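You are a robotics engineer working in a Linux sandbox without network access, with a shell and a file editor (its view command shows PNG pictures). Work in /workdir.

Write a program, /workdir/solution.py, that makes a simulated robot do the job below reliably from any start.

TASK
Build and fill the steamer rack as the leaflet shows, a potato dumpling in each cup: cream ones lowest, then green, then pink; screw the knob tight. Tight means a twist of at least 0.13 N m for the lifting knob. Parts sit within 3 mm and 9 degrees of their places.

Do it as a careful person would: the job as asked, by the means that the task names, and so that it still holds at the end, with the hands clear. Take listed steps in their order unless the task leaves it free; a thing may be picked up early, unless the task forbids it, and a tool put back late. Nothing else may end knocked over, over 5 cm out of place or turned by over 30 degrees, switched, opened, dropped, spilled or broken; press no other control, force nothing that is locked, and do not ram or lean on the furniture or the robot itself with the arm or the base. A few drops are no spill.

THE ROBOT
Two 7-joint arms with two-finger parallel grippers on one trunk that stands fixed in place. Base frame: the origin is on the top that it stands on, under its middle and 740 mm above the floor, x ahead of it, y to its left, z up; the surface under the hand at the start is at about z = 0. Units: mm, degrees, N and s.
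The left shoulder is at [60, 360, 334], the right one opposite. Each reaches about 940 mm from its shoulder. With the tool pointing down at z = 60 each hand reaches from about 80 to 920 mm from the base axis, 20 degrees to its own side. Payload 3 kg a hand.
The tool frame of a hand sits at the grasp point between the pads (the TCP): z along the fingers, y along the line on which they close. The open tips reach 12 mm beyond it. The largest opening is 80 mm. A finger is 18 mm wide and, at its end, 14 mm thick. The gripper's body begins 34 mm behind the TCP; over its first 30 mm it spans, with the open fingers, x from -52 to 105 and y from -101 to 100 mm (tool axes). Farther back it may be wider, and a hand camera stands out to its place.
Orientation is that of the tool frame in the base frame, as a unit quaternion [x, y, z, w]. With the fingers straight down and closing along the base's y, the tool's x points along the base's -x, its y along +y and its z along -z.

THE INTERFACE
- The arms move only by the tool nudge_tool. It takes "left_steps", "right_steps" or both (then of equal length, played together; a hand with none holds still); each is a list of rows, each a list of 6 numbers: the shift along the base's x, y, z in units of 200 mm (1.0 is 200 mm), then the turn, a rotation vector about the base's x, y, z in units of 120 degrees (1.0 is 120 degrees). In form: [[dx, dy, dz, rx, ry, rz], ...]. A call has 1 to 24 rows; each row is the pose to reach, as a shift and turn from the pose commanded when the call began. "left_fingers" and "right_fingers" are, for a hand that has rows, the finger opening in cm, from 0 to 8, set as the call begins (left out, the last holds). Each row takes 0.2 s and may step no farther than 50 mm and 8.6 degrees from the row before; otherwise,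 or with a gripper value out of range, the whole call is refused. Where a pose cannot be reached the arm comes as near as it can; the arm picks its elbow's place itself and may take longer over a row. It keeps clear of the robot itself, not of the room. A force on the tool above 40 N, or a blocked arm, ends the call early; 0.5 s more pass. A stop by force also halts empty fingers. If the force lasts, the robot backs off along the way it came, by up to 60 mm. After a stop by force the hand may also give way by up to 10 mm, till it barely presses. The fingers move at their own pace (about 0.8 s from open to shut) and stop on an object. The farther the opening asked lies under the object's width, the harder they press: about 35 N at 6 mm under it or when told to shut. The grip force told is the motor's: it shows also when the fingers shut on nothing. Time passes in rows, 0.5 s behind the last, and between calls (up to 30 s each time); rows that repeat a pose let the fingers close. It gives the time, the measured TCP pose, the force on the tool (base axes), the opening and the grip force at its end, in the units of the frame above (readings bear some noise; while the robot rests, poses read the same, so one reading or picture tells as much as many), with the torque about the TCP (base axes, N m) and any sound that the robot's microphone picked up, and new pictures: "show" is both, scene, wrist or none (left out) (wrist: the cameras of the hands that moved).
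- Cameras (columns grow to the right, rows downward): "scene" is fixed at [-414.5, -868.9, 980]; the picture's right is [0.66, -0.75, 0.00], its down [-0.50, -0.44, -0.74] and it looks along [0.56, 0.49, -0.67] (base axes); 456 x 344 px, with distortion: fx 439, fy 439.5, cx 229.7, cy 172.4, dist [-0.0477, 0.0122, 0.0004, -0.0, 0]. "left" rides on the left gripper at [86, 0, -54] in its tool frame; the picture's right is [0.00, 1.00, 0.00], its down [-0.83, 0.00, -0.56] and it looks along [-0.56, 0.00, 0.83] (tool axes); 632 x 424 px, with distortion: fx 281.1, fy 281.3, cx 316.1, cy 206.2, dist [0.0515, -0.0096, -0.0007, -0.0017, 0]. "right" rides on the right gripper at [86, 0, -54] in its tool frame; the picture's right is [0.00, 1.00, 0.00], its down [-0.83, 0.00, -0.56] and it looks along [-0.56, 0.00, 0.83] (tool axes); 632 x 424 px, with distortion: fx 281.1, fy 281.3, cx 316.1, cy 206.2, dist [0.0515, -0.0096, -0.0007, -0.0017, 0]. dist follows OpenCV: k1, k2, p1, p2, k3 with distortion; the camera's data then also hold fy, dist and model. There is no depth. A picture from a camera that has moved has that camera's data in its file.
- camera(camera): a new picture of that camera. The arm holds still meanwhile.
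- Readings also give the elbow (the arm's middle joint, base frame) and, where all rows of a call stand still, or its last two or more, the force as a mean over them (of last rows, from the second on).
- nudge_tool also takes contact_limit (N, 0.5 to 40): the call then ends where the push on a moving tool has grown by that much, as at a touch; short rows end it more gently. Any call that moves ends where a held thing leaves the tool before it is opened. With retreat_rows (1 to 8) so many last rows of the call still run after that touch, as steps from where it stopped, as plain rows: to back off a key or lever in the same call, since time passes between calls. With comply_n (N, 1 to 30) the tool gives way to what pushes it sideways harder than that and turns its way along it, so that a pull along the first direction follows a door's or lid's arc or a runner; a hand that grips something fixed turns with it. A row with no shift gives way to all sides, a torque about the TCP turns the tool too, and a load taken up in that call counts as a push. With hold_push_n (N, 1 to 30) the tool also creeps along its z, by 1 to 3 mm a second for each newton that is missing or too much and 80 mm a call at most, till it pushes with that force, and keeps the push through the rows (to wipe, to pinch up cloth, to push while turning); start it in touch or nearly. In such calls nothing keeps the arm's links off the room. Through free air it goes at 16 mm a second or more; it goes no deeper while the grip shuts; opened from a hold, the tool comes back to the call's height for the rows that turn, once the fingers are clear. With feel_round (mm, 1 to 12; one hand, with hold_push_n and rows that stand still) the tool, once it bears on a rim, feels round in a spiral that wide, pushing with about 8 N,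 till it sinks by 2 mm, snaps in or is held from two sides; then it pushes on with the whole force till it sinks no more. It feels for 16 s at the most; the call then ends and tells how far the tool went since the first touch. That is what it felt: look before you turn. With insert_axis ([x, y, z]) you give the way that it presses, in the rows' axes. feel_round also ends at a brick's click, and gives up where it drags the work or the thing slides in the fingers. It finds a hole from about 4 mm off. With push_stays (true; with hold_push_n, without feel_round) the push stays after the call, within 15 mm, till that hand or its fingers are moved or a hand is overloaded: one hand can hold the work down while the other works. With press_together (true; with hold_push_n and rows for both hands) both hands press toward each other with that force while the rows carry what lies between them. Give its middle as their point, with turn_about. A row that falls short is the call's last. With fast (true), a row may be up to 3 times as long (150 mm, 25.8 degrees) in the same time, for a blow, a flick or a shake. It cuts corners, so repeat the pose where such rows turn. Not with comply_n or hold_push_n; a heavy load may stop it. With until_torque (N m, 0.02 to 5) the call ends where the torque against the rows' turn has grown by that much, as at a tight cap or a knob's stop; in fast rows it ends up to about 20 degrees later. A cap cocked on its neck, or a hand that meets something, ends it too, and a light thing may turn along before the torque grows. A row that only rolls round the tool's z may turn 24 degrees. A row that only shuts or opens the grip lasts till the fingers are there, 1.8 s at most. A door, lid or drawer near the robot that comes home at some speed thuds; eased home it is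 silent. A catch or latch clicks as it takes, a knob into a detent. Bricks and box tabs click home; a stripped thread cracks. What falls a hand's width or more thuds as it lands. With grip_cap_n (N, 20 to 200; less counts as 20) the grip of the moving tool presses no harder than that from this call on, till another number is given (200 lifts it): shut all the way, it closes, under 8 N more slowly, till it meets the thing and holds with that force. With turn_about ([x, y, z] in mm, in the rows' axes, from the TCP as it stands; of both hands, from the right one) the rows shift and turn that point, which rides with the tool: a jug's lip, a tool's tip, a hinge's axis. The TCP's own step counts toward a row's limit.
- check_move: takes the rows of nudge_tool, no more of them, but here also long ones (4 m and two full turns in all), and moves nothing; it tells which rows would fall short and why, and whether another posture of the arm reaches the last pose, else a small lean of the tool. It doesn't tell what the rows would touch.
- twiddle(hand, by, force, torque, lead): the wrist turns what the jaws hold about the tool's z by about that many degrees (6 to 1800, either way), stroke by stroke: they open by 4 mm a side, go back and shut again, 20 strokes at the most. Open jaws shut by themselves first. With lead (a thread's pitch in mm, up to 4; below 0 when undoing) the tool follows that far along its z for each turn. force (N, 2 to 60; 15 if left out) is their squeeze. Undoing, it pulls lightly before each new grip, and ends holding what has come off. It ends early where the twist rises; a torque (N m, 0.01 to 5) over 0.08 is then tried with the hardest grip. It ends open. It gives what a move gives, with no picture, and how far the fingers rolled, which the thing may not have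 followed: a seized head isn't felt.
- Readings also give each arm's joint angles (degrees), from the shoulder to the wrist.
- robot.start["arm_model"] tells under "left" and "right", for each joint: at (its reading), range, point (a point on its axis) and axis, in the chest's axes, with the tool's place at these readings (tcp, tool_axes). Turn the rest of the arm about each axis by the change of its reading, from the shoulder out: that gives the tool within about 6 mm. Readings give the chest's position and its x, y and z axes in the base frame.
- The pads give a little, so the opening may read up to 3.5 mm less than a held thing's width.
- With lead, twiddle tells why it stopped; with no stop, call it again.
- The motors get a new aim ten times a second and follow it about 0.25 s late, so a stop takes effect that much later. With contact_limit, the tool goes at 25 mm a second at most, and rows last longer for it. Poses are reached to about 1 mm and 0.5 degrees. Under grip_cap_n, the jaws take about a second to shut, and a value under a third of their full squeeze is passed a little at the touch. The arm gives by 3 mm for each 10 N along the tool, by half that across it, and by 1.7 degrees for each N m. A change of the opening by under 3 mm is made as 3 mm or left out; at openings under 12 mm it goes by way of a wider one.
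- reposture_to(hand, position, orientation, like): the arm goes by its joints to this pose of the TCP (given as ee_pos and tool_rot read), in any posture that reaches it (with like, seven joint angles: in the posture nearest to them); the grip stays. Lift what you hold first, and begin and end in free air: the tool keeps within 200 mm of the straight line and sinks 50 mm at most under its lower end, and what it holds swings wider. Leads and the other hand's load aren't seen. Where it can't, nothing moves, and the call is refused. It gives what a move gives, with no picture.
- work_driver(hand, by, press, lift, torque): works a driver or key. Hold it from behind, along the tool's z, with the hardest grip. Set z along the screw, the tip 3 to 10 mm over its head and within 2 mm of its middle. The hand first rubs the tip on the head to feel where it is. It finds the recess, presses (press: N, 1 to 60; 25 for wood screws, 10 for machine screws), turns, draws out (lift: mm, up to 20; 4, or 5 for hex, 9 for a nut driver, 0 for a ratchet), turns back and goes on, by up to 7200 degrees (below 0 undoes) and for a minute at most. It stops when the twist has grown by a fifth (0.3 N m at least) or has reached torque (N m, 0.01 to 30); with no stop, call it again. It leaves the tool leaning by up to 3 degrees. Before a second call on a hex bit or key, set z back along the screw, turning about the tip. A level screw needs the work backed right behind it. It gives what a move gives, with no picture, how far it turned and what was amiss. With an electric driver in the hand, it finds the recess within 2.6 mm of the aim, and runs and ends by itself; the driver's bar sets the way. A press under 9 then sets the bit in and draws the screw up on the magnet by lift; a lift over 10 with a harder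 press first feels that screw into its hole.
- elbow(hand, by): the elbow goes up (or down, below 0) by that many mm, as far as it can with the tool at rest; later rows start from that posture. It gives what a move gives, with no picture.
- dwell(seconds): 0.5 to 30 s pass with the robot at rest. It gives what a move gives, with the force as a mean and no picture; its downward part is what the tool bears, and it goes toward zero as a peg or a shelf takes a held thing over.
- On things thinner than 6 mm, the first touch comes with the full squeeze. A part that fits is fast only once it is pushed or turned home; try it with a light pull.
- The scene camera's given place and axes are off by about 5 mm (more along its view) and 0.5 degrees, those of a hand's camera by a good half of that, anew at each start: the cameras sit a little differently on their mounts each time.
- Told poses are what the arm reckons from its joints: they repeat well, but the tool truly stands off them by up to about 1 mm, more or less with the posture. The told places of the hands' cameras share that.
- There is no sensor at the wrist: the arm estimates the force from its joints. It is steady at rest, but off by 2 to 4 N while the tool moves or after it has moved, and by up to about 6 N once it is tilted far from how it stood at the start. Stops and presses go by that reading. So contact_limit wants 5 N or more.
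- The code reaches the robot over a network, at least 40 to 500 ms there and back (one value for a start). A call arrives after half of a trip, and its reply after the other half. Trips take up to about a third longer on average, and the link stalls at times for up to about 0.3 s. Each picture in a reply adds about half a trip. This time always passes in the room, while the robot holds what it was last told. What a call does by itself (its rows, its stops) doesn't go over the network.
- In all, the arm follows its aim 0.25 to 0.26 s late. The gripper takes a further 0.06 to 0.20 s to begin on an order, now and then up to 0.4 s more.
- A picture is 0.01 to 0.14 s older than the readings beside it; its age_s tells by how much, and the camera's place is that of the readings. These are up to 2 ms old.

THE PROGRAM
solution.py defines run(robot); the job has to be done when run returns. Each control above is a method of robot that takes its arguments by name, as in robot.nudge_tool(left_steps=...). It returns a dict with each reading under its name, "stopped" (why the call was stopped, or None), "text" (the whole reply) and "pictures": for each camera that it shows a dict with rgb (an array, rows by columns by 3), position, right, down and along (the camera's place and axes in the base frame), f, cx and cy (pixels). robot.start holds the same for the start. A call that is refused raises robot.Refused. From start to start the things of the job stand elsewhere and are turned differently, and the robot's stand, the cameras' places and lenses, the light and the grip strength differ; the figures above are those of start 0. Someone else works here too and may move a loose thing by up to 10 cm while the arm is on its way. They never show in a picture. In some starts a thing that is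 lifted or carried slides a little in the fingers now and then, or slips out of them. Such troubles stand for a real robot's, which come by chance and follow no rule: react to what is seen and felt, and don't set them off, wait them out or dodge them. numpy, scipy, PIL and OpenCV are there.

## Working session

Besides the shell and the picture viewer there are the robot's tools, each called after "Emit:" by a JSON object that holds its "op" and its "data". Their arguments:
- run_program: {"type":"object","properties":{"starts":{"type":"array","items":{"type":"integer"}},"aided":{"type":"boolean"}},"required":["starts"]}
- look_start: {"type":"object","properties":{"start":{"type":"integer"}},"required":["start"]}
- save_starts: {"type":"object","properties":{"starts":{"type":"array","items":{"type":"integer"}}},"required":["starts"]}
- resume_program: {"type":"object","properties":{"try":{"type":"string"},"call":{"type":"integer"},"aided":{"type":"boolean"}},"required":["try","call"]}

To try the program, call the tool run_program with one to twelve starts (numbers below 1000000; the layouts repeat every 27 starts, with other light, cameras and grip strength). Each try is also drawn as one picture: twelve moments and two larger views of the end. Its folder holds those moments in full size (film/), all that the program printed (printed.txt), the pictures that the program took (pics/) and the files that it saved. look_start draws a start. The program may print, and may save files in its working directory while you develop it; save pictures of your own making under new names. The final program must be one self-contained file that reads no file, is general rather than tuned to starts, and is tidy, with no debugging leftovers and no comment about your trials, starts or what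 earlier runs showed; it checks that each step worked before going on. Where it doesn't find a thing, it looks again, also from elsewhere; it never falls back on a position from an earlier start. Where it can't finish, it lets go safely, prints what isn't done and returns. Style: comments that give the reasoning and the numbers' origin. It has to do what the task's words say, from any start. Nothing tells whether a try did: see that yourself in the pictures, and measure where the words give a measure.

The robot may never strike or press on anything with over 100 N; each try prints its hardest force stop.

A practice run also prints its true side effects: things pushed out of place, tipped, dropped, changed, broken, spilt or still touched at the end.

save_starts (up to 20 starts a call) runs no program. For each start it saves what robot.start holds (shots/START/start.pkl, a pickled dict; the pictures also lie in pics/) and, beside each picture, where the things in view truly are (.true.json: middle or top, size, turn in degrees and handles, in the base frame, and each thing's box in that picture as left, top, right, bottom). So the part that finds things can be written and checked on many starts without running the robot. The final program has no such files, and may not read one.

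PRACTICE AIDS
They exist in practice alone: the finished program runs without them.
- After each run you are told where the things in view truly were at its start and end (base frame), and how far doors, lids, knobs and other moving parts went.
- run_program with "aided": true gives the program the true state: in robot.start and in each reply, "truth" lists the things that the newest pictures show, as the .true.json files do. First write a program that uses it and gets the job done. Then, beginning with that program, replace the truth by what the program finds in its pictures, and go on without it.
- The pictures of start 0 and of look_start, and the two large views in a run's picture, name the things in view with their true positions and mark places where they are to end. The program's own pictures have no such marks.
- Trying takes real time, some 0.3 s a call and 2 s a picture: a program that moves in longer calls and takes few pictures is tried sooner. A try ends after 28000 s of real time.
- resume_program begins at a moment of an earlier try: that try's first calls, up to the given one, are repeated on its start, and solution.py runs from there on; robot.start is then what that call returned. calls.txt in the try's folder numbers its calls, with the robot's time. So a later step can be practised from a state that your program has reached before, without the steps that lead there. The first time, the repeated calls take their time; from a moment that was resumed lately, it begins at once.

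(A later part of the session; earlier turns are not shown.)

```bash
cd /workdir; cat src/40_room.py src/50_hand.py
```

```text
# ---------------------------------------------------------------- the arm in the room

def finger_boxes(opening):
    """Both fingers as boxes (low and high corner) in the tool's frame: tip, slant, root."""
    boxes = []
    for x, y0, y1, z0, z1 in ((9, 0, 15, -7, 12), (10, 8, 21, -16, -7), (10.5, 11, 27, -36, -16)):
        for side in (1, -1):
            ys = sorted([side * (opening / 2 + y0), side * (opening / 2 + y1)])
            boxes.append([[-x, ys[0], z0], [x, ys[1], z1]])
    return np.array(boxes, float)


def box_corners(low, high):
    return np.where(np.indices((2, 2, 2)).reshape(3, -1).T, high, low)


def prism(outline, y0, y1, step):
    """Points on the mantle of a prism along the tool's y with this outline in x and z."""
    corners = np.array(outline, float)
    rim = np.vstack([np.linspace(a, b, int(np.linalg.norm(b - a) / step) + 1, endpoint=False)
                     for a, b in zip(corners, np.roll(corners, -1, 0))])
    return np.array([[x, y, z] for x, z in rim
                     for y in np.linspace(y0, y1, int((y1 - y0) / step) + 2)])


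# The hand's body in the tool's frame, measured in pictures of it.
HAND_BODY = np.vstack([
    prism([(23, -34), (32, -60), (32, -75), (-32, -75), (-32, -60), (-23, -34)], -101, 101, 7),
    prism([(33, -85), (33, -160), (-33, -160), (-33, -85)], -95, 95, 12),
    prism([(-25, -44), (-25, -84), (-52, -84), (-52, -44)], -16, 16, 7),
    prism([(73, -63), (91.5, -50), (104.5, -69), (86, -82)], -13, 13, 6),
    prism([(31, -84), (73, -66), (80, -76), (31, -94)], -6, 6, 7),
    *[ring(46, z, 36) for z in range(-107, -170, -10)]])


def hand_points(opening):
    fingers = [prism([(low[0], low[2]), (high[0], low[2]), (high[0], high[2]), (low[0], high[2])],
                     low[1], high[1], 6.5) for low, high in finger_boxes(opening)]
    return np.vstack(fingers + [HAND_BODY])


SHOULDER = np.array([60.0, -360.0, 334.0])
LAST_JOINT = np.radians(np.arange(-204, 115, 4.0))


def posture(poses):
    """For each pose: degrees left to the nearest joint limit, the elbow, the wrist, and the
    wrist's axis towards the forearm's side piece.

    The links' lengths and the limits are those of robot.start["arm_model"]. For each angle
    of the last joint the rest follows in closed form; the arm likes its elbow high."""
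    def dot(a, b):
        return (a * b).sum(-1)

    x, y, z = (axes_of(poses)[:, None, :, k] for k in range(3))
    crank = np.sin(LAST_JOINT)[:, None] * y - np.cos(LAST_JOINT)[:, None] * x
    wrist = poses[:, None, :3] - 207 * z - 88 * crank
    span = wrist - SHOULDER
    a, b = 316 * 384 - 82.5 ** 2, 82.5 * (316 + 384)
    with np.errstate(invalid="ignore"):
        q4 = np.arctan2(b, a) + np.arccos((dot(span, span) - 316 ** 2 - 384 ** 2 - 2 * 82.5 ** 2)
                                          / (2 * np.hypot(a, b)))
        along = 316 * np.cos(q4) + 82.5 * np.sin(q4) + 384
        aside = 82.5 * np.cos(q4) - 316 * np.sin(q4) - 82.5
        q6 = (np.arctan2(dot(span, crank), dot(span, z)) % (2 * np.pi)
              - np.arccos(along / np.hypot(dot(span, z), dot(span, crank))))
        forearm = np.cos(q6)[..., None] * z + np.sin(q6)[..., None] * crank
        offset = (span - along[..., None] * forearm) / aside[..., None]
        q2 = np.arccos(np.cos(q4) * forearm[..., 2] - np.sin(q4) * offset[..., 2])
        q5 = np.arccos(np.clip(dot(np.cross(forearm, offset), np.cross(crank, z)), -1, 1))
    q2, q4, q5, q6 = np.degrees([q2, q4, q5, q6])
    slack = np.nan_to_num(np.min([99 - q2, 174 - q4, 164 - q5, q6 + 33, 179 - q6], 0), nan=-90)
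    elbow = np.nan_to_num(wrist - 384 * forearm + 82.5 * offset)
    rows, best = np.arange(len(poses)), (elbow[..., 2] + 40 * np.minimum(slack, 6)).argmax(1)
    # A limit that is only avoided by swinging the elbow far down counts as reached.
    sunk = elbow[..., 2].max(1) - elbow[rows, best, 2]
    spare = np.minimum(slack[rows, best], (110 - sunk) / 10)
    # The last joint's range, as a yaw from the direction in which the arm reaches.
    turn = poses[:, 3] - bearing(poses[:, :3] - SHOULDER)
    return (np.min([spare, turn + 115, 195 - turn], 0), elbow[rows, best], wrist[rows, best],
            np.cross(crank, z)[rows, best])


class Room:
    """What the arm has to miss: upright columns (x, y, radius, top) and the leaning leaflet.
    As nothing overhangs, a pose that is clear can be reached and left straight from above."""

    def __init__(self, columns, leaflet, shunned=()):
        # The bases of both arms and the mast between them.
        robot = [[60, -360, 85, 400], [60, 360, 95, 700], [0, 0, 85, 900]]
        self.columns = np.array([*robot, *columns], float)
        self.leaflet, self.shunned = leaflet, shunned

    def gap(self, points, enough, own_base=True):
        """Each point's distance from the nearest obstacle but the table, up to `enough`."""
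        gap = np.full(len(points), float(enough))
        low, high = points.min(0) - enough, points.max(0) + enough
        for x, y, radius, top in self.columns[0 if own_base else 1:]:
            if top > low[2] and low[0] - radius < x < high[0] + radius \
                    and low[1] - radius < y < high[1] + radius:
                side = np.hypot(points[:, 0] - x, points[:, 1] - y) - radius
                gap = np.minimum(gap, np.maximum(side, points[:, 2] - top))
        if self.leaflet is not None:
            # It leans back by 30 degrees or more and is under 300 mm high.
            middle, back, half = self.leaflet
            behind, along = (points - middle) @ back, (points - middle) @ np.cross(UP, back)
            gap = np.minimum(gap, np.max([0.5 * points[:, 2] - 0.87 * behind, abs(along) - half,
                                          points[:, 2] - 300], 0))
        return gap

    def clearance(self, poses, points, enough=12.0):
        """For each pose, the least gap of these points of the tool's frame and of the forearm;
        far below zero where the arm does not reach."""
        out = np.full(len(poses), -99.0)
        if not len(poses):
            return out
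        spare, elbows, wrists, sides = posture(poses)
        for k in np.flatnonzero(spare > 0.5):
            axes = axes_of(poses[k])
            # Wrist and forearm as balls of 62 mm; the side piece stands out to 130 mm.
            neck = poses[k, :3] - np.outer([190, 230], axes[:, 2])
            forearm = np.linspace(wrists[k], elbows[k], 9)[:5]
            links = np.vstack([neck, forearm, forearm + 35 * sides[k], forearm + 70 * sides[k]])
            arm = min(self.gap(links, 62 + enough, own_base=False).min(), links[:, 2].min()) - 62
            out[k] = min(arm, self.gap(points @ axes.T + poses[k, :3], enough).min())
        return out


YAWS = np.arange(-170, 270, 5.0)


def poses_for(point, held, yaws, pitch):
    """The poses at these yaws that bring the tool frame's point `held` to `point`."""
    poses = np.array([pose(point, yaw, pitch) for yaw in yaws])
    poses[:, :3] -= axes_of(poses) @ held
    return poses


def best_of(poses, room, points, rise, enough=12.0):
    """The pose with the widest margin, and that margin: the lesser of the clearance in mm and
    the degrees that the joints have to spare, there and up to `rise` above it."""
    spare = np.min([posture(lifted(poses, dz))[0] for dz in np.linspace(0, rise, 4)], 0)
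    clearance = np.full(len(poses), -99.0)
    clearance[spare > 0] = room.clearance(poses[spare > 0], points, enough)
    margin = np.minimum(clearance, spare)
    # A pose like one that has failed is tried again only where nothing else will do.
    for failed in room.shunned:
        alike = (abs(poses - failed) < [20, 20, 70, 18, 8, 20]).all(1)
        margin[alike] = np.minimum(margin[alike], 2.1 + margin[alike] / 100)
    turn = poses[:, 3] - bearing(poses[:, :3] - SHOULDER)
    best = np.argmax(margin + (clearance + spare) / 8 - abs(turn - 30) / 150)
    return poses[best], margin[best]
# ---------------------------------------------------------------- moving the hand

NO_LOAD = np.zeros((0, 3))


def steps_along(waypoints, stride):
    """Poses after the first waypoint, at most `stride` mm and 8 degrees apart."""
    steps = []
    for a, b in zip(waypoints, waypoints[1:]):
        count = max(np.linalg.norm((b - a)[:3]) / stride, np.linalg.norm((b - a)[3:]) / 8)
        steps.extend(np.linspace(a, b, int(np.ceil(count)) + 1)[1:])
    return np.array(steps or waypoints[-1:])


def rows_for(start, poses):
    """The poses as rows of nudge_tool."""
    turns = Rotation.from_matrix(axes_of(poses) @ axes_of(start).T).as_rotvec(degrees=True)
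    # Past half a revolution the turn goes on, and does not swing round the other way.
    for before, turn in zip(turns, turns[1:]):
        if np.linalg.norm(turn - before) > 180:
            turn *= 1 - 360 / np.linalg.norm(turn)
    return np.hstack([(poses[:, :3] - start[:3]) / 200, turns / 120]).tolist()


class Hand:
    """One of the hands: its moves, its grip and its camera."""

    def __init__(self, robot, side, check_load=lambda: None):
        self.robot, self.side, self.check_load = robot, side, check_load
        self.mount = np.zeros(6)
        self.pose = np.zeros(6)
        self.note(robot.start)
        picture = robot.start["pictures"][side]
        to_camera = camera_axes(picture).T
        self.tool_in_camera = (to_camera @ (self.pose[:3] - picture["position"]),
                               to_camera @ axes_of(self.pose))

    def note(self, reply):
        """Takes in the readings of a reply."""
        axes = Rotation.from_quat(reply[self.side + "_tool_rot"]).as_matrix()
        self.pose = pose_from(reply[self.side + "_ee_pos"], axes, self.pose[3])
        self.opening, self.grip = reply[self.side + "_width"], reply[self.side + "_grasp_force"]
        self.force = np.array(reply[self.side + "_wrist_force"])
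        return reply

    def nudge(self, poses, opening=None, **options):
        """One call through these poses; tells why it was stopped, if it was."""
        rows = {self.side + "_steps": rows_for(self.pose, np.array(poses))}
        if opening is not None:
            rows[self.side + "_fingers"] = float(np.clip(opening / 10, 0, 8))
        stopped = self.note(self.robot.nudge_tool(**rows, **options))["stopped"]
        if stopped and "held thing" in stopped:
            # A soft thing that gives way is reported as lost too; if it is not, the move goes on.
            self.check_load()
            rest = np.array(poses)[max(int(re.search(r"row (\d+)", stopped)[1]) - 2, 0):]
            return self.follow(rest, **options)
        return stopped

    def follow(self, waypoints, stride=45.0, **options):
        """Goes through the waypoints and comes to rest; tells why it was stopped, if it was."""
        steps = steps_along([self.pose, *waypoints], stride)
        steps = np.vstack([steps, steps[-1], steps[-1]])
        # Twenty rows keep the turn of a call under half a revolution.
        for part in np.array_split(steps, int(np.ceil(len(steps) / 20))):
            stopped = self.nudge(part, **options)
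            if stopped:
                return stopped
            if np.linalg.norm((part[-1] - self.pose)[:3]) > 6 or abs(part[-1] - self.pose)[3:].max() > 4:
                return "out of reach"
        return None

    def go(self, *waypoints, **options):
        stopped = self.follow(waypoints, **options)
        if stopped:
            raise Trouble(f"a move was cut short: {stopped}")

    def shift(self, offsets, **options):
        """One call of plain shifts. Turns by tenths of a degree would only wind up the
        friction in the wrist, so fine moves leave them out."""
        return self.nudge([self.pose + np.r_[offset, 0, 0, 0] for offset in offsets], **options)

    def point(self, held):
        """Where this point of the tool's frame is now."""
        return self.pose[:3] + axes_of(self.pose) @ held

    def centre(self, held, goal, within):
        """Brings a point of the tool's frame to the goal. The joints stick and slip by
        up to a millimetre, so this takes some tries."""
        for _ in range(8):
            miss = goal - self.point(held)
            if np.hypot(*miss[:2]) < within and abs(miss[2]) < 1.0:
                break
            self.shift([0.8 * miss] * 3)

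    def feel_down(self, depth, limit=6.0):
        """Goes slowly down by up to `depth`; tells whether it met something."""
        count = min(int(depth / 2) + 1, 22)
        stopped = self.shift(np.outer(np.minimum(np.arange(1, count + 2), count), -UP * depth / count),
                             contact_limit=limit)
        if stopped and "force" not in stopped:
            raise Trouble(f"a move was cut short: {stopped}")
        return bool(stopped)

    def fingers(self, opening):
        self.nudge([self.pose] * 3, opening=opening)

    def look(self):
        picture = self.robot.camera(camera=self.side)["pictures"][self.side]
        return View(picture, self.mount, self.tool_in_camera, self.opening)

    def aimed_at(self, point, distance, yaw, pitch):
        """The pose whose camera has this point in the middle of its picture."""
        shift, axes = self.tool_in_camera
        return poses_for(point, axes.T @ (distance * UP - shift), [yaw], pitch)[0]

    def reaches(self, waypoints):
        """Whether the arm, as it stands, can follow the waypoints without meeting itself."""
        steps = steps_along([self.pose, *waypoints], 20)
        steps = steps[np.unique(np.linspace(0, len(steps) - 1, 24).round().astype(int))]
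        reply = self.robot.check_move(**{self.side + "_steps": rows_for(self.pose, steps)})
        return "fall short" not in reply["text"]

    def ways_to(self, goal, room, load, margin):
        """Ways to the goal, the lowest first, that keep the hand and its load this far clear of
        everything, but for the first stretch straight up and the last one straight down."""
        points = np.vstack([hand_points(self.opening), load])

        def is_clear(poses):
            # Above 42 mm they also miss a loose thing that has been moved unseen.
            lowest = poses[:, 2] + (axes_of(poses)[:, 2] @ points.T).min(1)
            return (room.clearance(poses, points, margin + 1) >= margin) & (lowest >= 42)

        def clear_above(q):
            poses = np.array([lifted(q, dz) for dz in range(0, 300, 10)])
            return poses[np.argmax(is_clear(poses))]

        def raised(q, z, out):
            return pose(at_height(q, z) + out * heading(bearing(q[:3] - SHOULDER)), *q[3:])

        first, last = clear_above(self.pose), clear_above(goal)
        # A bulge keeps the elbow off its limits: outward near the shoulder, inward far from it.
        bulges = [(0, 0, 0)] + [(a * size, size, b * size) for size in (70, -70, 140, -140)
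                                for a, b in ((0, 0), (1, 0), (0, 1))]
        for top, outs in product(np.arange(max(first[2], last[2]), 460, 30), bulges):
            way = [first, *(raised(q, top, out)
                            for q, out in zip((first, (first + last) / 2, last), outs)), last]
            steps = steps_along(way, 20)
            if is_clear(steps[::4]).all() and is_clear(steps).all():
                yield way + [goal]

    def travel(self, goal, room, load=NO_LOAD, onward=0.0):
        """Goes to the goal by a way that also lets it go `onward` straight down from there."""
        for margin in (15, 6):
            for way in islice(self.ways_to(goal, room, load, margin), 8):
                if self.reaches(way + [lifted(goal, -onward)]):
                    return self.go(*way, stride=28.0 if len(load) else 45.0)
        raise Trouble("there is no clear way")
```

```bash
cd /workdir; cat src/60_parts.py; sed -n 1,330p src/70_job.py
```

```text
# ---------------------------------------------------------------- what is where

# Each kind of thing as columns: radius and height.
SHAPES = {"tray": [(TRAY_R, CUP_TOP), (HUB_R, HUB_TOP)], "lid": [(LID_R, PLATE), (HUB_R, LID_TOP)],
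          "tube": [(TUBE_R, TUBE_H)], "knob": [(KNOB_R, KNOB_H)],
          **{colour: [(DUMPLING_R, 22), (17, 26), (11, DUMPLING_H)] for colour in COLOURS}}


class Thing:
    """A loose part: its kind, the middle of its underside and its yaw."""

    def __init__(self, kind, at, yaw=0.0):
        self.kind, self.at, self.yaw = kind, at, yaw

    def columns(self):
        return [[*self.at[:2], radius, self.at[2] + top] for radius, top in SHAPES[self.kind]]


class Rack:
    """The foot and what sits on its post."""

    def __init__(self):
        self.post, self.yaw = None, 0.0
        self.parts = []
        # The top tray: its turn from the post's yaw and which of its cups are filled.
        self.twist, self.filled = 0.0, set()
        self.tight = False

    @property
    def seat(self):
        """The height at which the next part comes to rest."""
        return COLLAR_TOP + sum(SHAPES[kind][-1][1] for kind in self.parts)

    @property
    def floor(self):
        """The height of the top tray's underside."""
        return COLLAR_TOP + STOREY * (self.parts.count("tray") - 1)

    @property
    def colour(self):
        """The colour that belongs on the top tray."""
        return COLOURS[self.parts.count("tray") - 1]

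    @property
    def next(self):
        """The kind of thing that the leaflet asks for next; None when all is done."""
        if self.parts[-1:] == ["tube"] and len(self.filled) < 4:
            return self.colour
        return None if self.tight else (STACK + ["twist"])[len(self.parts)]

    @property
    def rim(self):
        """Radius and height of the uppermost disc."""
        if "lid" in self.parts:
            return LID_R, COLLAR_TOP + 3 * STOREY + PLATE
        return (TRAY_R, self.floor + PLATE) if self.parts else (FOOT_R, FOOT_RIM)

    def cups(self):
        return at_height(self.post, self.floor) + CUPS @ spin(self.yaw + self.twist).T

    def move_to(self, post, yaw):
        self.post, self.yaw = post, self.yaw + wrap(yaw - self.yaw, 90)

    def columns(self):
        middle = list(self.post[:2])
        corners = self.post + ring(POST_HALF, 0, 4) @ spin(self.yaw + 45).T
        columns = [middle + [3, POST_TOP], middle + [POST_HALF, POST_SHOULDER + 1],
                   middle + [HUB_R, self.seat], middle + [FOOT_R, FOOT_RIM + 6],
                   *[[*corner[:2], 2.1, POST_SHOULDER + 1] for corner in corners]]
        if self.parts:
            columns.append(middle + [TRAY_R, self.floor + CUP_TOP])
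            for cup in self.cups()[sorted(self.filled)]:
                columns += Thing(COLOURS[0], cup + (PLATE + 1) * UP).columns()
        if "lid" in self.parts:
            columns.append(middle + [*self.rim])
        if "knob" in self.parts:
            columns.append(middle + [KNOB_R, POST_TOP + KNOB_H])
        return columns


class Hold:
    """How a part sits in the hand: the middle of its underside and its axes in the tool's frame."""

    def __init__(self, thing, tcp, tool_axes, at, axes):
        self.thing = thing
        self.at, self.axes = tool_axes.T @ (at - tcp), tool_axes.T @ axes

    @property
    def middle(self):
        return self.at + self.axes[:, 2] * SHAPES[self.thing.kind][-1][1] / 2

    def seen_from(self, view):
        """The part's place and axes in the room when this picture was taken."""
        return view.tcp + view.tool_axes @ self.at, view.tool_axes @ self.axes

    def carry(self, point, part_yaw, yaw_near):
        """The hand's pose that has the part level at this point and yaw."""
        axes = spin(part_yaw) @ self.axes.T
        return pose_from(point - axes @ self.at, axes, yaw_near)

    def poses(self, point, part_yaws):
        """All such poses, also those that differ by a full turn of the wrist."""
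        poses = np.array([self.carry(point, part_yaw, near) for part_yaw in part_yaws
                          for near in (0, 110)])
        return np.unique(poses.round(3), axis=0)

    def points(self):
        rings = [ring(share * radius, z, int(share * radius) + 4) for share in (0.2, 0.6, 1)
                 for radius, top in SHAPES[self.thing.kind] for z in (0, top)]
        return np.vstack(rings) @ self.axes.T + self.at


def name_of(kind):
    return kind + " dumpling" if kind in COLOURS else kind.replace("twist", "knob's tightening")
# ---------------------------------------------------------------- the job

# For each part: the opening to come down with, the widths that tell a good grip, and grips as
# pitch, height of the TCP and how far it stays short of the part's axis. The heights put the
# pads' lower corners just above the plate, or as low as the hand's body allows.
GRIPS = {"tray": (34, (22, 27), [(-45, 22.0, 3.0)]),
         "tube": (40, (19, 25), [(-45, 22.0, 4.0), (-38, 23.0, 5.0), (-55, 24.0, 5.5)]),
         "lid": (40, (22, 27), [(-35, 19.5, 0.0), (-25, 19.0, -2.0)]),
         "knob": (52, (29, 38), [(0, 21.0, 0.0)])}
# Grips that are no good at the post, but serve to bring a part out of a tight corner.
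SPARE_GRIPS = {"tray": [(0, 17.0, 0.0), (-25, 20.0, 0.0), (15, 19.0, 0.0)],
               "tube": [(0, 20.0, 0.0), (-22, 21.0, 0.0), (20, 21.0, 0.0)],
               "lid": [(0, 16.5, 0.0), (15, 18.5, 0.0)], "knob": [(12, 22.0, 0.0)]}
DUMPLING_PITCHES = (-50, -45, -40, -35, -25, -15, 14, 22)
# A dumpling is 38 to 40 mm wide and pushes back with 0.8 N for each mm; 7 N dent it.
DUMPLING_GRIP = 36.6
# From this height of the TCP, all that hangs from the hand passes over the post.
OVER_POST = 225.0
# The twist asked for, call by call: well over the 0.13 N m, as the arm only estimates it.
# The filled rack stands that by its weight; should it turn along, less is asked.
TWISTS, LAST_TWIST = (0.3, 0.3, 0.3, 0.25, 0.2), 0.35
# Sweeps over the table, as x, yaw and pitch; the later ones look behind what hid a thing.
SWEEPS = ((390, 0, -38), (440, 15, -25), (300, -25, -45))


def dumpling_in_hand(pitch):
    """A dumpling's middle in the tool's frame: near the pads' lowest corner, since the
    fingers have to stay above the cup's rim."""
    return np.array([np.clip(pitch / 6, -4.5, 4.5), 0, 7.5])


def finger_depth(pitch):
    """How far the fingers reach below the TCP."""
    return 12 * np.cos(np.radians(pitch)) + 9 * abs(np.sin(np.radians(pitch)))


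class Job:
    def __init__(self, robot):
        self.robot = robot
        self.hand, self.left = Hand(robot, "right", self.check_load), Hand(robot, "left")
        self.table = self.leaflet = None
        self.things, self.board = [], []
        self.rack = Rack()
        # The held part, the pose in which it was taken, and whether it is round the post.
        self.hold, self.taken_at, self.threaded = None, None, False
        self.goal, self.shunned = None, []
        self.troubles, self.rack_in_doubt = 0, False

    def room(self, without=None):
        columns = [c for thing in self.things if thing is not without for c in thing.columns()]
        if self.rack.post is not None:
            columns += self.rack.columns()
            # Someone may have moved the rack by 100 mm.
            columns += [[*self.rack.post[:2], 100 + TRAY_R, POST_TOP]] * self.rack_in_doubt
        return Room(columns + self.board, self.leaflet, self.shunned)

    def travel(self, goal, onward=0.0):
        self.goal = lifted(goal, -onward)
        self.hand.travel(goal, self.room(), self.hold.points() if self.hold else NO_LOAD, onward)

    def loose(self, kind):
        found = [thing for thing in self.things if thing.kind == kind]
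        if not found:
            raise Trouble(f"no loose {name_of(kind)} is in sight")
        return found

    # ------------------------------------------------------------ looking

    def survey(self):
        """Looks over the table from above the post's and the leaflet's reach."""
        hand, views = self.hand, []
        x, yaw, pitch = SWEEPS[max(self.troubles - 1, 0) % len(SWEEPS)]
        if hand.pose[2] < 250 and self.rack.post is None:
            hand.go(lifted(hand.pose, 250 - hand.pose[2]))
        for y in [-430, -130, 170] if hand.pose[1] < -130 else [170, -130, -430]:
            self.travel(hand.aimed_at([x, y, 0], 425, yaw, pitch))
            views.append(hand.look())
        if self.table is None:
            self.table = table_tint(views[1])
        self.take_stock(views)
        return views

    def take_stock(self, views):
        table, rack = self.table, self.rack
        self.leaflet = find_leaflet(views, table) or self.leaflet
        discs = {"tray": (TRAY_R, PLATE), "lid": (LID_R, PLATE), "foot": (FOOT_R, FOOT_RIM)}
        seen = []
        for view in views:
            found = find_discs(view, table, discs)
            found += [("tube", at) for at in find_tubes(view, *below_camera(view, TUBE_H))]
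            found += [("knob", at) for at in find_knobs(view, table)]
            found = [Thing(kind, at_height(at, 0)) for kind, at in found]
            found += [Thing(*dumpling) for dumpling in find_dumplings(view, table)]
            seen += [(view.eye, thing) for thing in found]
        # Of several sightings of one thing, the steepest is the truest.
        seen.sort(key=lambda sighting: apart(sighting[0], sighting[1].at))
        if not rack.parts:
            rack.post = next((thing.at for _, thing in seen if thing.kind == "foot"), rack.post)
        if rack.post is None:
            raise Trouble("the foot is not in sight")
        # What seems to lie behind the leaflet or the rack is printed or sits on them.
        paper, steel = Room([], self.leaflet), Room(rack.columns()[2:], None)
        self.things = []
        for eye, thing in seen:
            sight = np.linspace(thing.at + 15 * UP, eye, 40)
            if (thing.kind != "foot" and paper.gap(thing.at[None], 1)[0] > 0
                    and steel.gap(sight, 1).min() > -3 and apart(thing.at, rack.post) > FOOT_R
                    and all(apart(thing.at, other.at) > 20 for other in self.things)):
                self.things.append(thing)
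        self.board += [[*thing.at[:2], 52, BOARD_TOP] for thing in self.things
                       if thing.at[2] > 0 and all(apart(thing.at, c) > 20 for c in self.board)]

    def calibrate(self):
        """The camera sits some millimetres off its told place; the post allows half of one."""
        hand, views, fits = self.hand, [], []
        tray = max(self.loose("tray"), key=lambda thing: thing.at[0])
        for yaw, pitch in ((-10, -34), (60, -10), (125, -34)):
            self.travel(hand.aimed_at(tray.at, 190, yaw, pitch))
            views.append(hand.look())
            fits.append(fit_tray(views[-1], tray.at, np.eye(3)))
            if fits[-1] is None:
                raise Trouble("the tray's perforations were not found")
        mount, slack = calibrate(views, fits, hand.mount)
        if slack > 0.6:
            raise Trouble("the views of the tray do not agree")
        hand.mount = mount

    def eye_at(self, point, pitch, distance=0.0):
        """The best pose with the camera at this point, or aimed at it from a distance."""
        shift, axes = self.hand.tool_in_camera
        return best_of(poses_for(point, axes.T @ (distance * UP - shift), YAWS, pitch), self.room(),
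                       hand_points(self.hand.opening), 0, 20)[0]

    def find_post(self):
        """Measures the post's top from three sides; from straight above it hardly shows."""
        hand, rack = self.hand, self.rack
        for _ in range(2):
            middle = self.eye_at(at_height(rack.post, max(272, rack.seat + 116)), -25)
            views = []
            for way in (-100, 0, 100):
                self.travel(middle + np.r_[27 * heading(middle[3] + way), 0, 0, 0])
                views.append(hand.look())
            post = fit_post(views, rack.post, rack.seat)
            if post and apart(post[0], rack.post) < 4:
                say('   post', post[0] - rack.post, wrap(post[1] - rack.yaw, 90))
                return rack.move_to(*post)
            say('   POST?', post)
            rack.post = self.find_rack(self.look_down_on_rack())
        raise Trouble("the post was not found")

    def find_rack(self, view):
        """The middle of the rack's uppermost rim, in a view from above it."""
        found = [at for _, at in find_discs(view, self.table, {"rack": self.rack.rim}, 0.45)
                 if apart(at, self.rack.post) < 130]
        if not found:
            raise Trouble("the rack is not where it was")
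        return at_height(found[0], 0)

    def look_down_on_rack(self):
        """A view from straight above the rack, which is followed if it has been moved."""
        rack = self.rack
        for _ in range(3):
            self.travel(self.eye_at(at_height(rack.post, 400), -32))
            view = self.hand.look()
            middle = self.find_rack(view)
            if apart(middle, rack.post) < 6:
                return view
            rack.post = middle
        raise Trouble("the rack does not keep still")

    # ------------------------------------------------------------ the foot

    def stand_rack(self):
        """Sets the rack where all four cups can be filled. A cup that points at the shoulder
        cannot, so a face of the post has to; and nearer than 340 mm the elbow is at its end."""
        hand, rack = self.hand, self.rack
        out = apart(rack.post, SHOULDER)
        if 340 < out < 420 and abs(wrap(rack.yaw - bearing(rack.post - SHOULDER), 90)) < 10:
            return
        others = Room([c for thing in self.things for c in thing.columns()] + self.board, self.leaflet)
        spots = [at_height(SHOULDER, 0) + out * heading(way)
                 for out in range(345, 410, 10) for way in range(5, 50, 3)]

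        def merit(spot):
            there = others.gap(spot[None], 150)[0] - TRAY_R
            on_the_way = others.gap(np.linspace(rack.post, spot, 12)[1:], 150).min() - FOOT_R
            return (min(there, 45) - 20 * max(4 - on_the_way, 0) - apart(spot, rack.post) / 5
                    - abs(apart(spot, SHOULDER) - 370) / 4)

        spot = max(spots, key=merit)
        turn = wrap(bearing(spot - SHOULDER) - rack.yaw, 90)
        height = max(POST_SHOULDER - 6, rack.seat + 13)
        grip, _ = best_of(poses_for(at_height(rack.post, height), np.zeros(3),
                                    rack.yaw + np.arange(-270, 271, 90), 0),
                          self.room(), HAND_BODY, 45, 8)
        say('   stand', rack.post, spot, turn, merit(spot))
        hand.fingers(40)
        self.travel(lifted(grip, OVER_POST - height), OVER_POST - height)
        if apart(self.find_rack(hand.look()), rack.post) > 6:
            raise Trouble("the rack has been moved")
        hand.go(grip, stride=10, contact_limit=10)
        hand.fingers(0)
        if not 8 < hand.opening < 12:
            raise Trouble("the fingers missed the post")
        # The arm gives by 3 to 5 mm under the rack's weight.
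        hand.go(lifted(hand.pose, 10), stride=3)
        hand.go(pose(at_height(spot, hand.pose[2]), grip[3] + turn, 0), stride=8)
        rack.move_to(spot, rack.yaw + turn)
        hand.shift(np.outer([2, 4, 6, 8, 10, 10], -UP))
        hand.fingers(40)
        self.find_post()

    # ------------------------------------------------------------ taking

    def plan_part(self, thing, grips):
        """The best of these grips on a part, and its margin."""
        plans = []
        for rank, (pitch, height, short) in enumerate(grips):
            # The pads' corners fit only into the gaps between a tray's cups.
            yaws = thing.yaw + np.arange(-270, 361, 90) if thing.kind == "tray" else YAWS
            held = axes_of(pose(UP, 0, pitch)).T @ [-short, 0, -height]
            grip, margin = best_of(poses_for(thing.at, held, yaws, pitch), self.room(thing),
                                   hand_points(GRIPS[thing.kind][0]), 50)
            plans.append((margin > 2, min(margin, 8) - rank, grip, margin))
        return max(plans, key=lambda plan: plan[:2])[2:]

    def measure(self, view, thing):
        """Corrects a loose thing's place from a close look."""
        found = []
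        if thing.kind == "tray":
            fit = fit_tray(view, thing.at, np.eye(3), 2)
            found = [(fit.origin, fit.yaw)] if fit else []
        elif thing.kind == "lid":
            hole = fit_hole(view, thing.at + LID_TOP * UP)
            found = [hole] if hole else []
        elif thing.kind == "tube":
            top = fit_tube(view, thing.at + TUBE_H * UP)
            found = [] if top is None else [(top, 0.0)]
        elif thing.kind == "knob":
            neck = fit_neck(view, thing.at)
            found = [] if neck is None else [(neck, 0.0)]
        else:
            seen = find_dumplings(view, self.table, thing.at[2])
            found = [(at, 0.0) for colour, at in seen if colour == thing.kind]
            # A neighbour that has been moved may be in the fingers' way.
            self.things += [Thing(colour, at) for colour, at in seen if 30 < apart(at, thing.at) < 75
                            and all(apart(at, other.at) > 14 for other in self.things)
                            and apart(at, self.rack.post) > TRAY_R]
        found = sorted(found, key=lambda place: apart(place[0], thing.at))
        if not found or apart(found[0][0], thing.at) > 30:
            raise Trouble(f"the {name_of(thing.kind)} is not where it was")
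        say('   seen', thing.kind, found[0][0], found[0][0] - thing.at, found[0][1])
        thing.at, thing.yaw = at_height(found[0][0], thing.at[2]), found[0][1]

    def take(self, thing, plan):
        """Hovers over the grip that `plan` chooses until a close look agrees with what was
        known of the thing; then takes the thing and lifts it a little."""
        hand, hover, name = self.hand, 32, name_of(thing.kind)
        opening = 52 if thing.kind in COLOURS else GRIPS[thing.kind][0]
        for _ in range(4):
            grip, margin = plan()
            if margin < 1:
                raise Trouble(f"there is no room to take the {name}")
            if abs(hand.opening - opening) > 3:
                hand.fingers(opening)
            self.travel(lifted(grip, hover), hover)
            at, yaw, known = thing.at, thing.yaw, len(self.things)
            self.measure(hand.look(), thing)
            turn = wrap(thing.yaw - yaw, 90) if thing.kind == "tray" else 0.0
            if apart(thing.at, at) < 5 and abs(turn) < 4 and len(self.things) == known:
                break
        else:
            raise Trouble(f"the {name} does not keep still")
        grip = pose(thing.at + spin(turn) @ (grip[:3] - at), grip[3] + turn, grip[4])
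        hand.go(lifted(grip, 12), stride=8)
        hand.centre(np.zeros(3), grip[:3] + 12 * UP, 0.7)
        if hand.feel_down(hand.pose[2] - grip[2], 8) and hand.pose[2] > grip[2] + 3:
            raise Trouble(f"the fingers met something beside the {name}")
        if not self.pinch(thing.kind):
            raise Trouble(f"the fingers missed the {name}")
        say('   grip', grip, hand.pose[:3] - grip[:3], hand.opening, hand.grip, margin)
        self.things.remove(thing)
        self.hold = Hold(thing, hand.pose[:3], axes_of(hand.pose), thing.at, spin(thing.yaw))
        self.taken_at = hand.pose
        hand.go(lifted(hand.pose, 35), stride=10)
        self.check_hold(hand.look())

    def pinch(self, kind):
        """Shuts the fingers; tells whether they have stopped where they should."""
        hand = self.hand
        if kind not in COLOURS:
            hand.fingers(0)
            return GRIPS[kind][1][0] < hand.opening < GRIPS[kind][1][1]
        for _ in range(3):
            # On a soft thing the fingers overshoot and may settle too wide to hold it.
            hand.fingers(DUMPLING_GRIP)
            hand.note(self.robot.dwell(seconds=1.2))
            if hand.opening < DUMPLING_GRIP + 0.9:
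                return True
            say('   loose', hand.opening, hand.grip)
            hand.fingers(52)
        return False

    def take_part(self, kind):
        """Takes the part of this kind that the growing rack would be most in the way of."""
        things = sorted(self.loose(kind), key=lambda thing: apart(thing.at, self.rack.post))
        grips = GRIPS[kind][2]
        thing = next((thing for thing in things if self.plan_part(thing, grips)[1] > 2), None)
        if thing is None:
            thing = max(things, key=lambda thing: self.plan_part(thing, SPARE_GRIPS[kind])[1])
            self.take(thing, lambda: self.plan_part(thing, SPARE_GRIPS[kind]))
            self.set_aside()
        self.take(thing, lambda: self.plan_part(thing, grips))

    def set_aside(self):
        """Sets the held thing down where the hand has room all round it."""
        hold, room = self.hold, self.room()
        if hold.thing.kind in COLOURS and self.board:
            spots = np.array([[x, y, BOARD_TOP] for x, y, *_ in self.board])
        else:
            spots = np.array([at_height(SHOULDER, 0) + out * heading(way)
                              for out in range(380, 600, 30) for way in range(-20, 80, 5)])
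        radius = SHAPES[hold.thing.kind][0][0]
        gaps = room.gap(spots + UP, radius + 120) - radius
        for k in np.argsort(abs(np.linalg.norm(spots - SHOULDER, axis=1) - 560) / 5 - gaps)[:12]:
            place, margin = best_of(hold.poses(spots[k], np.arange(0, 360, 15.0)), room,
                                    hand_points(self.hand.opening + 14), 50)
            if gaps[k] > 8 and margin > 2:
                say('   aside', spots[k], gaps[k], place, margin)
                return self.put_down(place)
```

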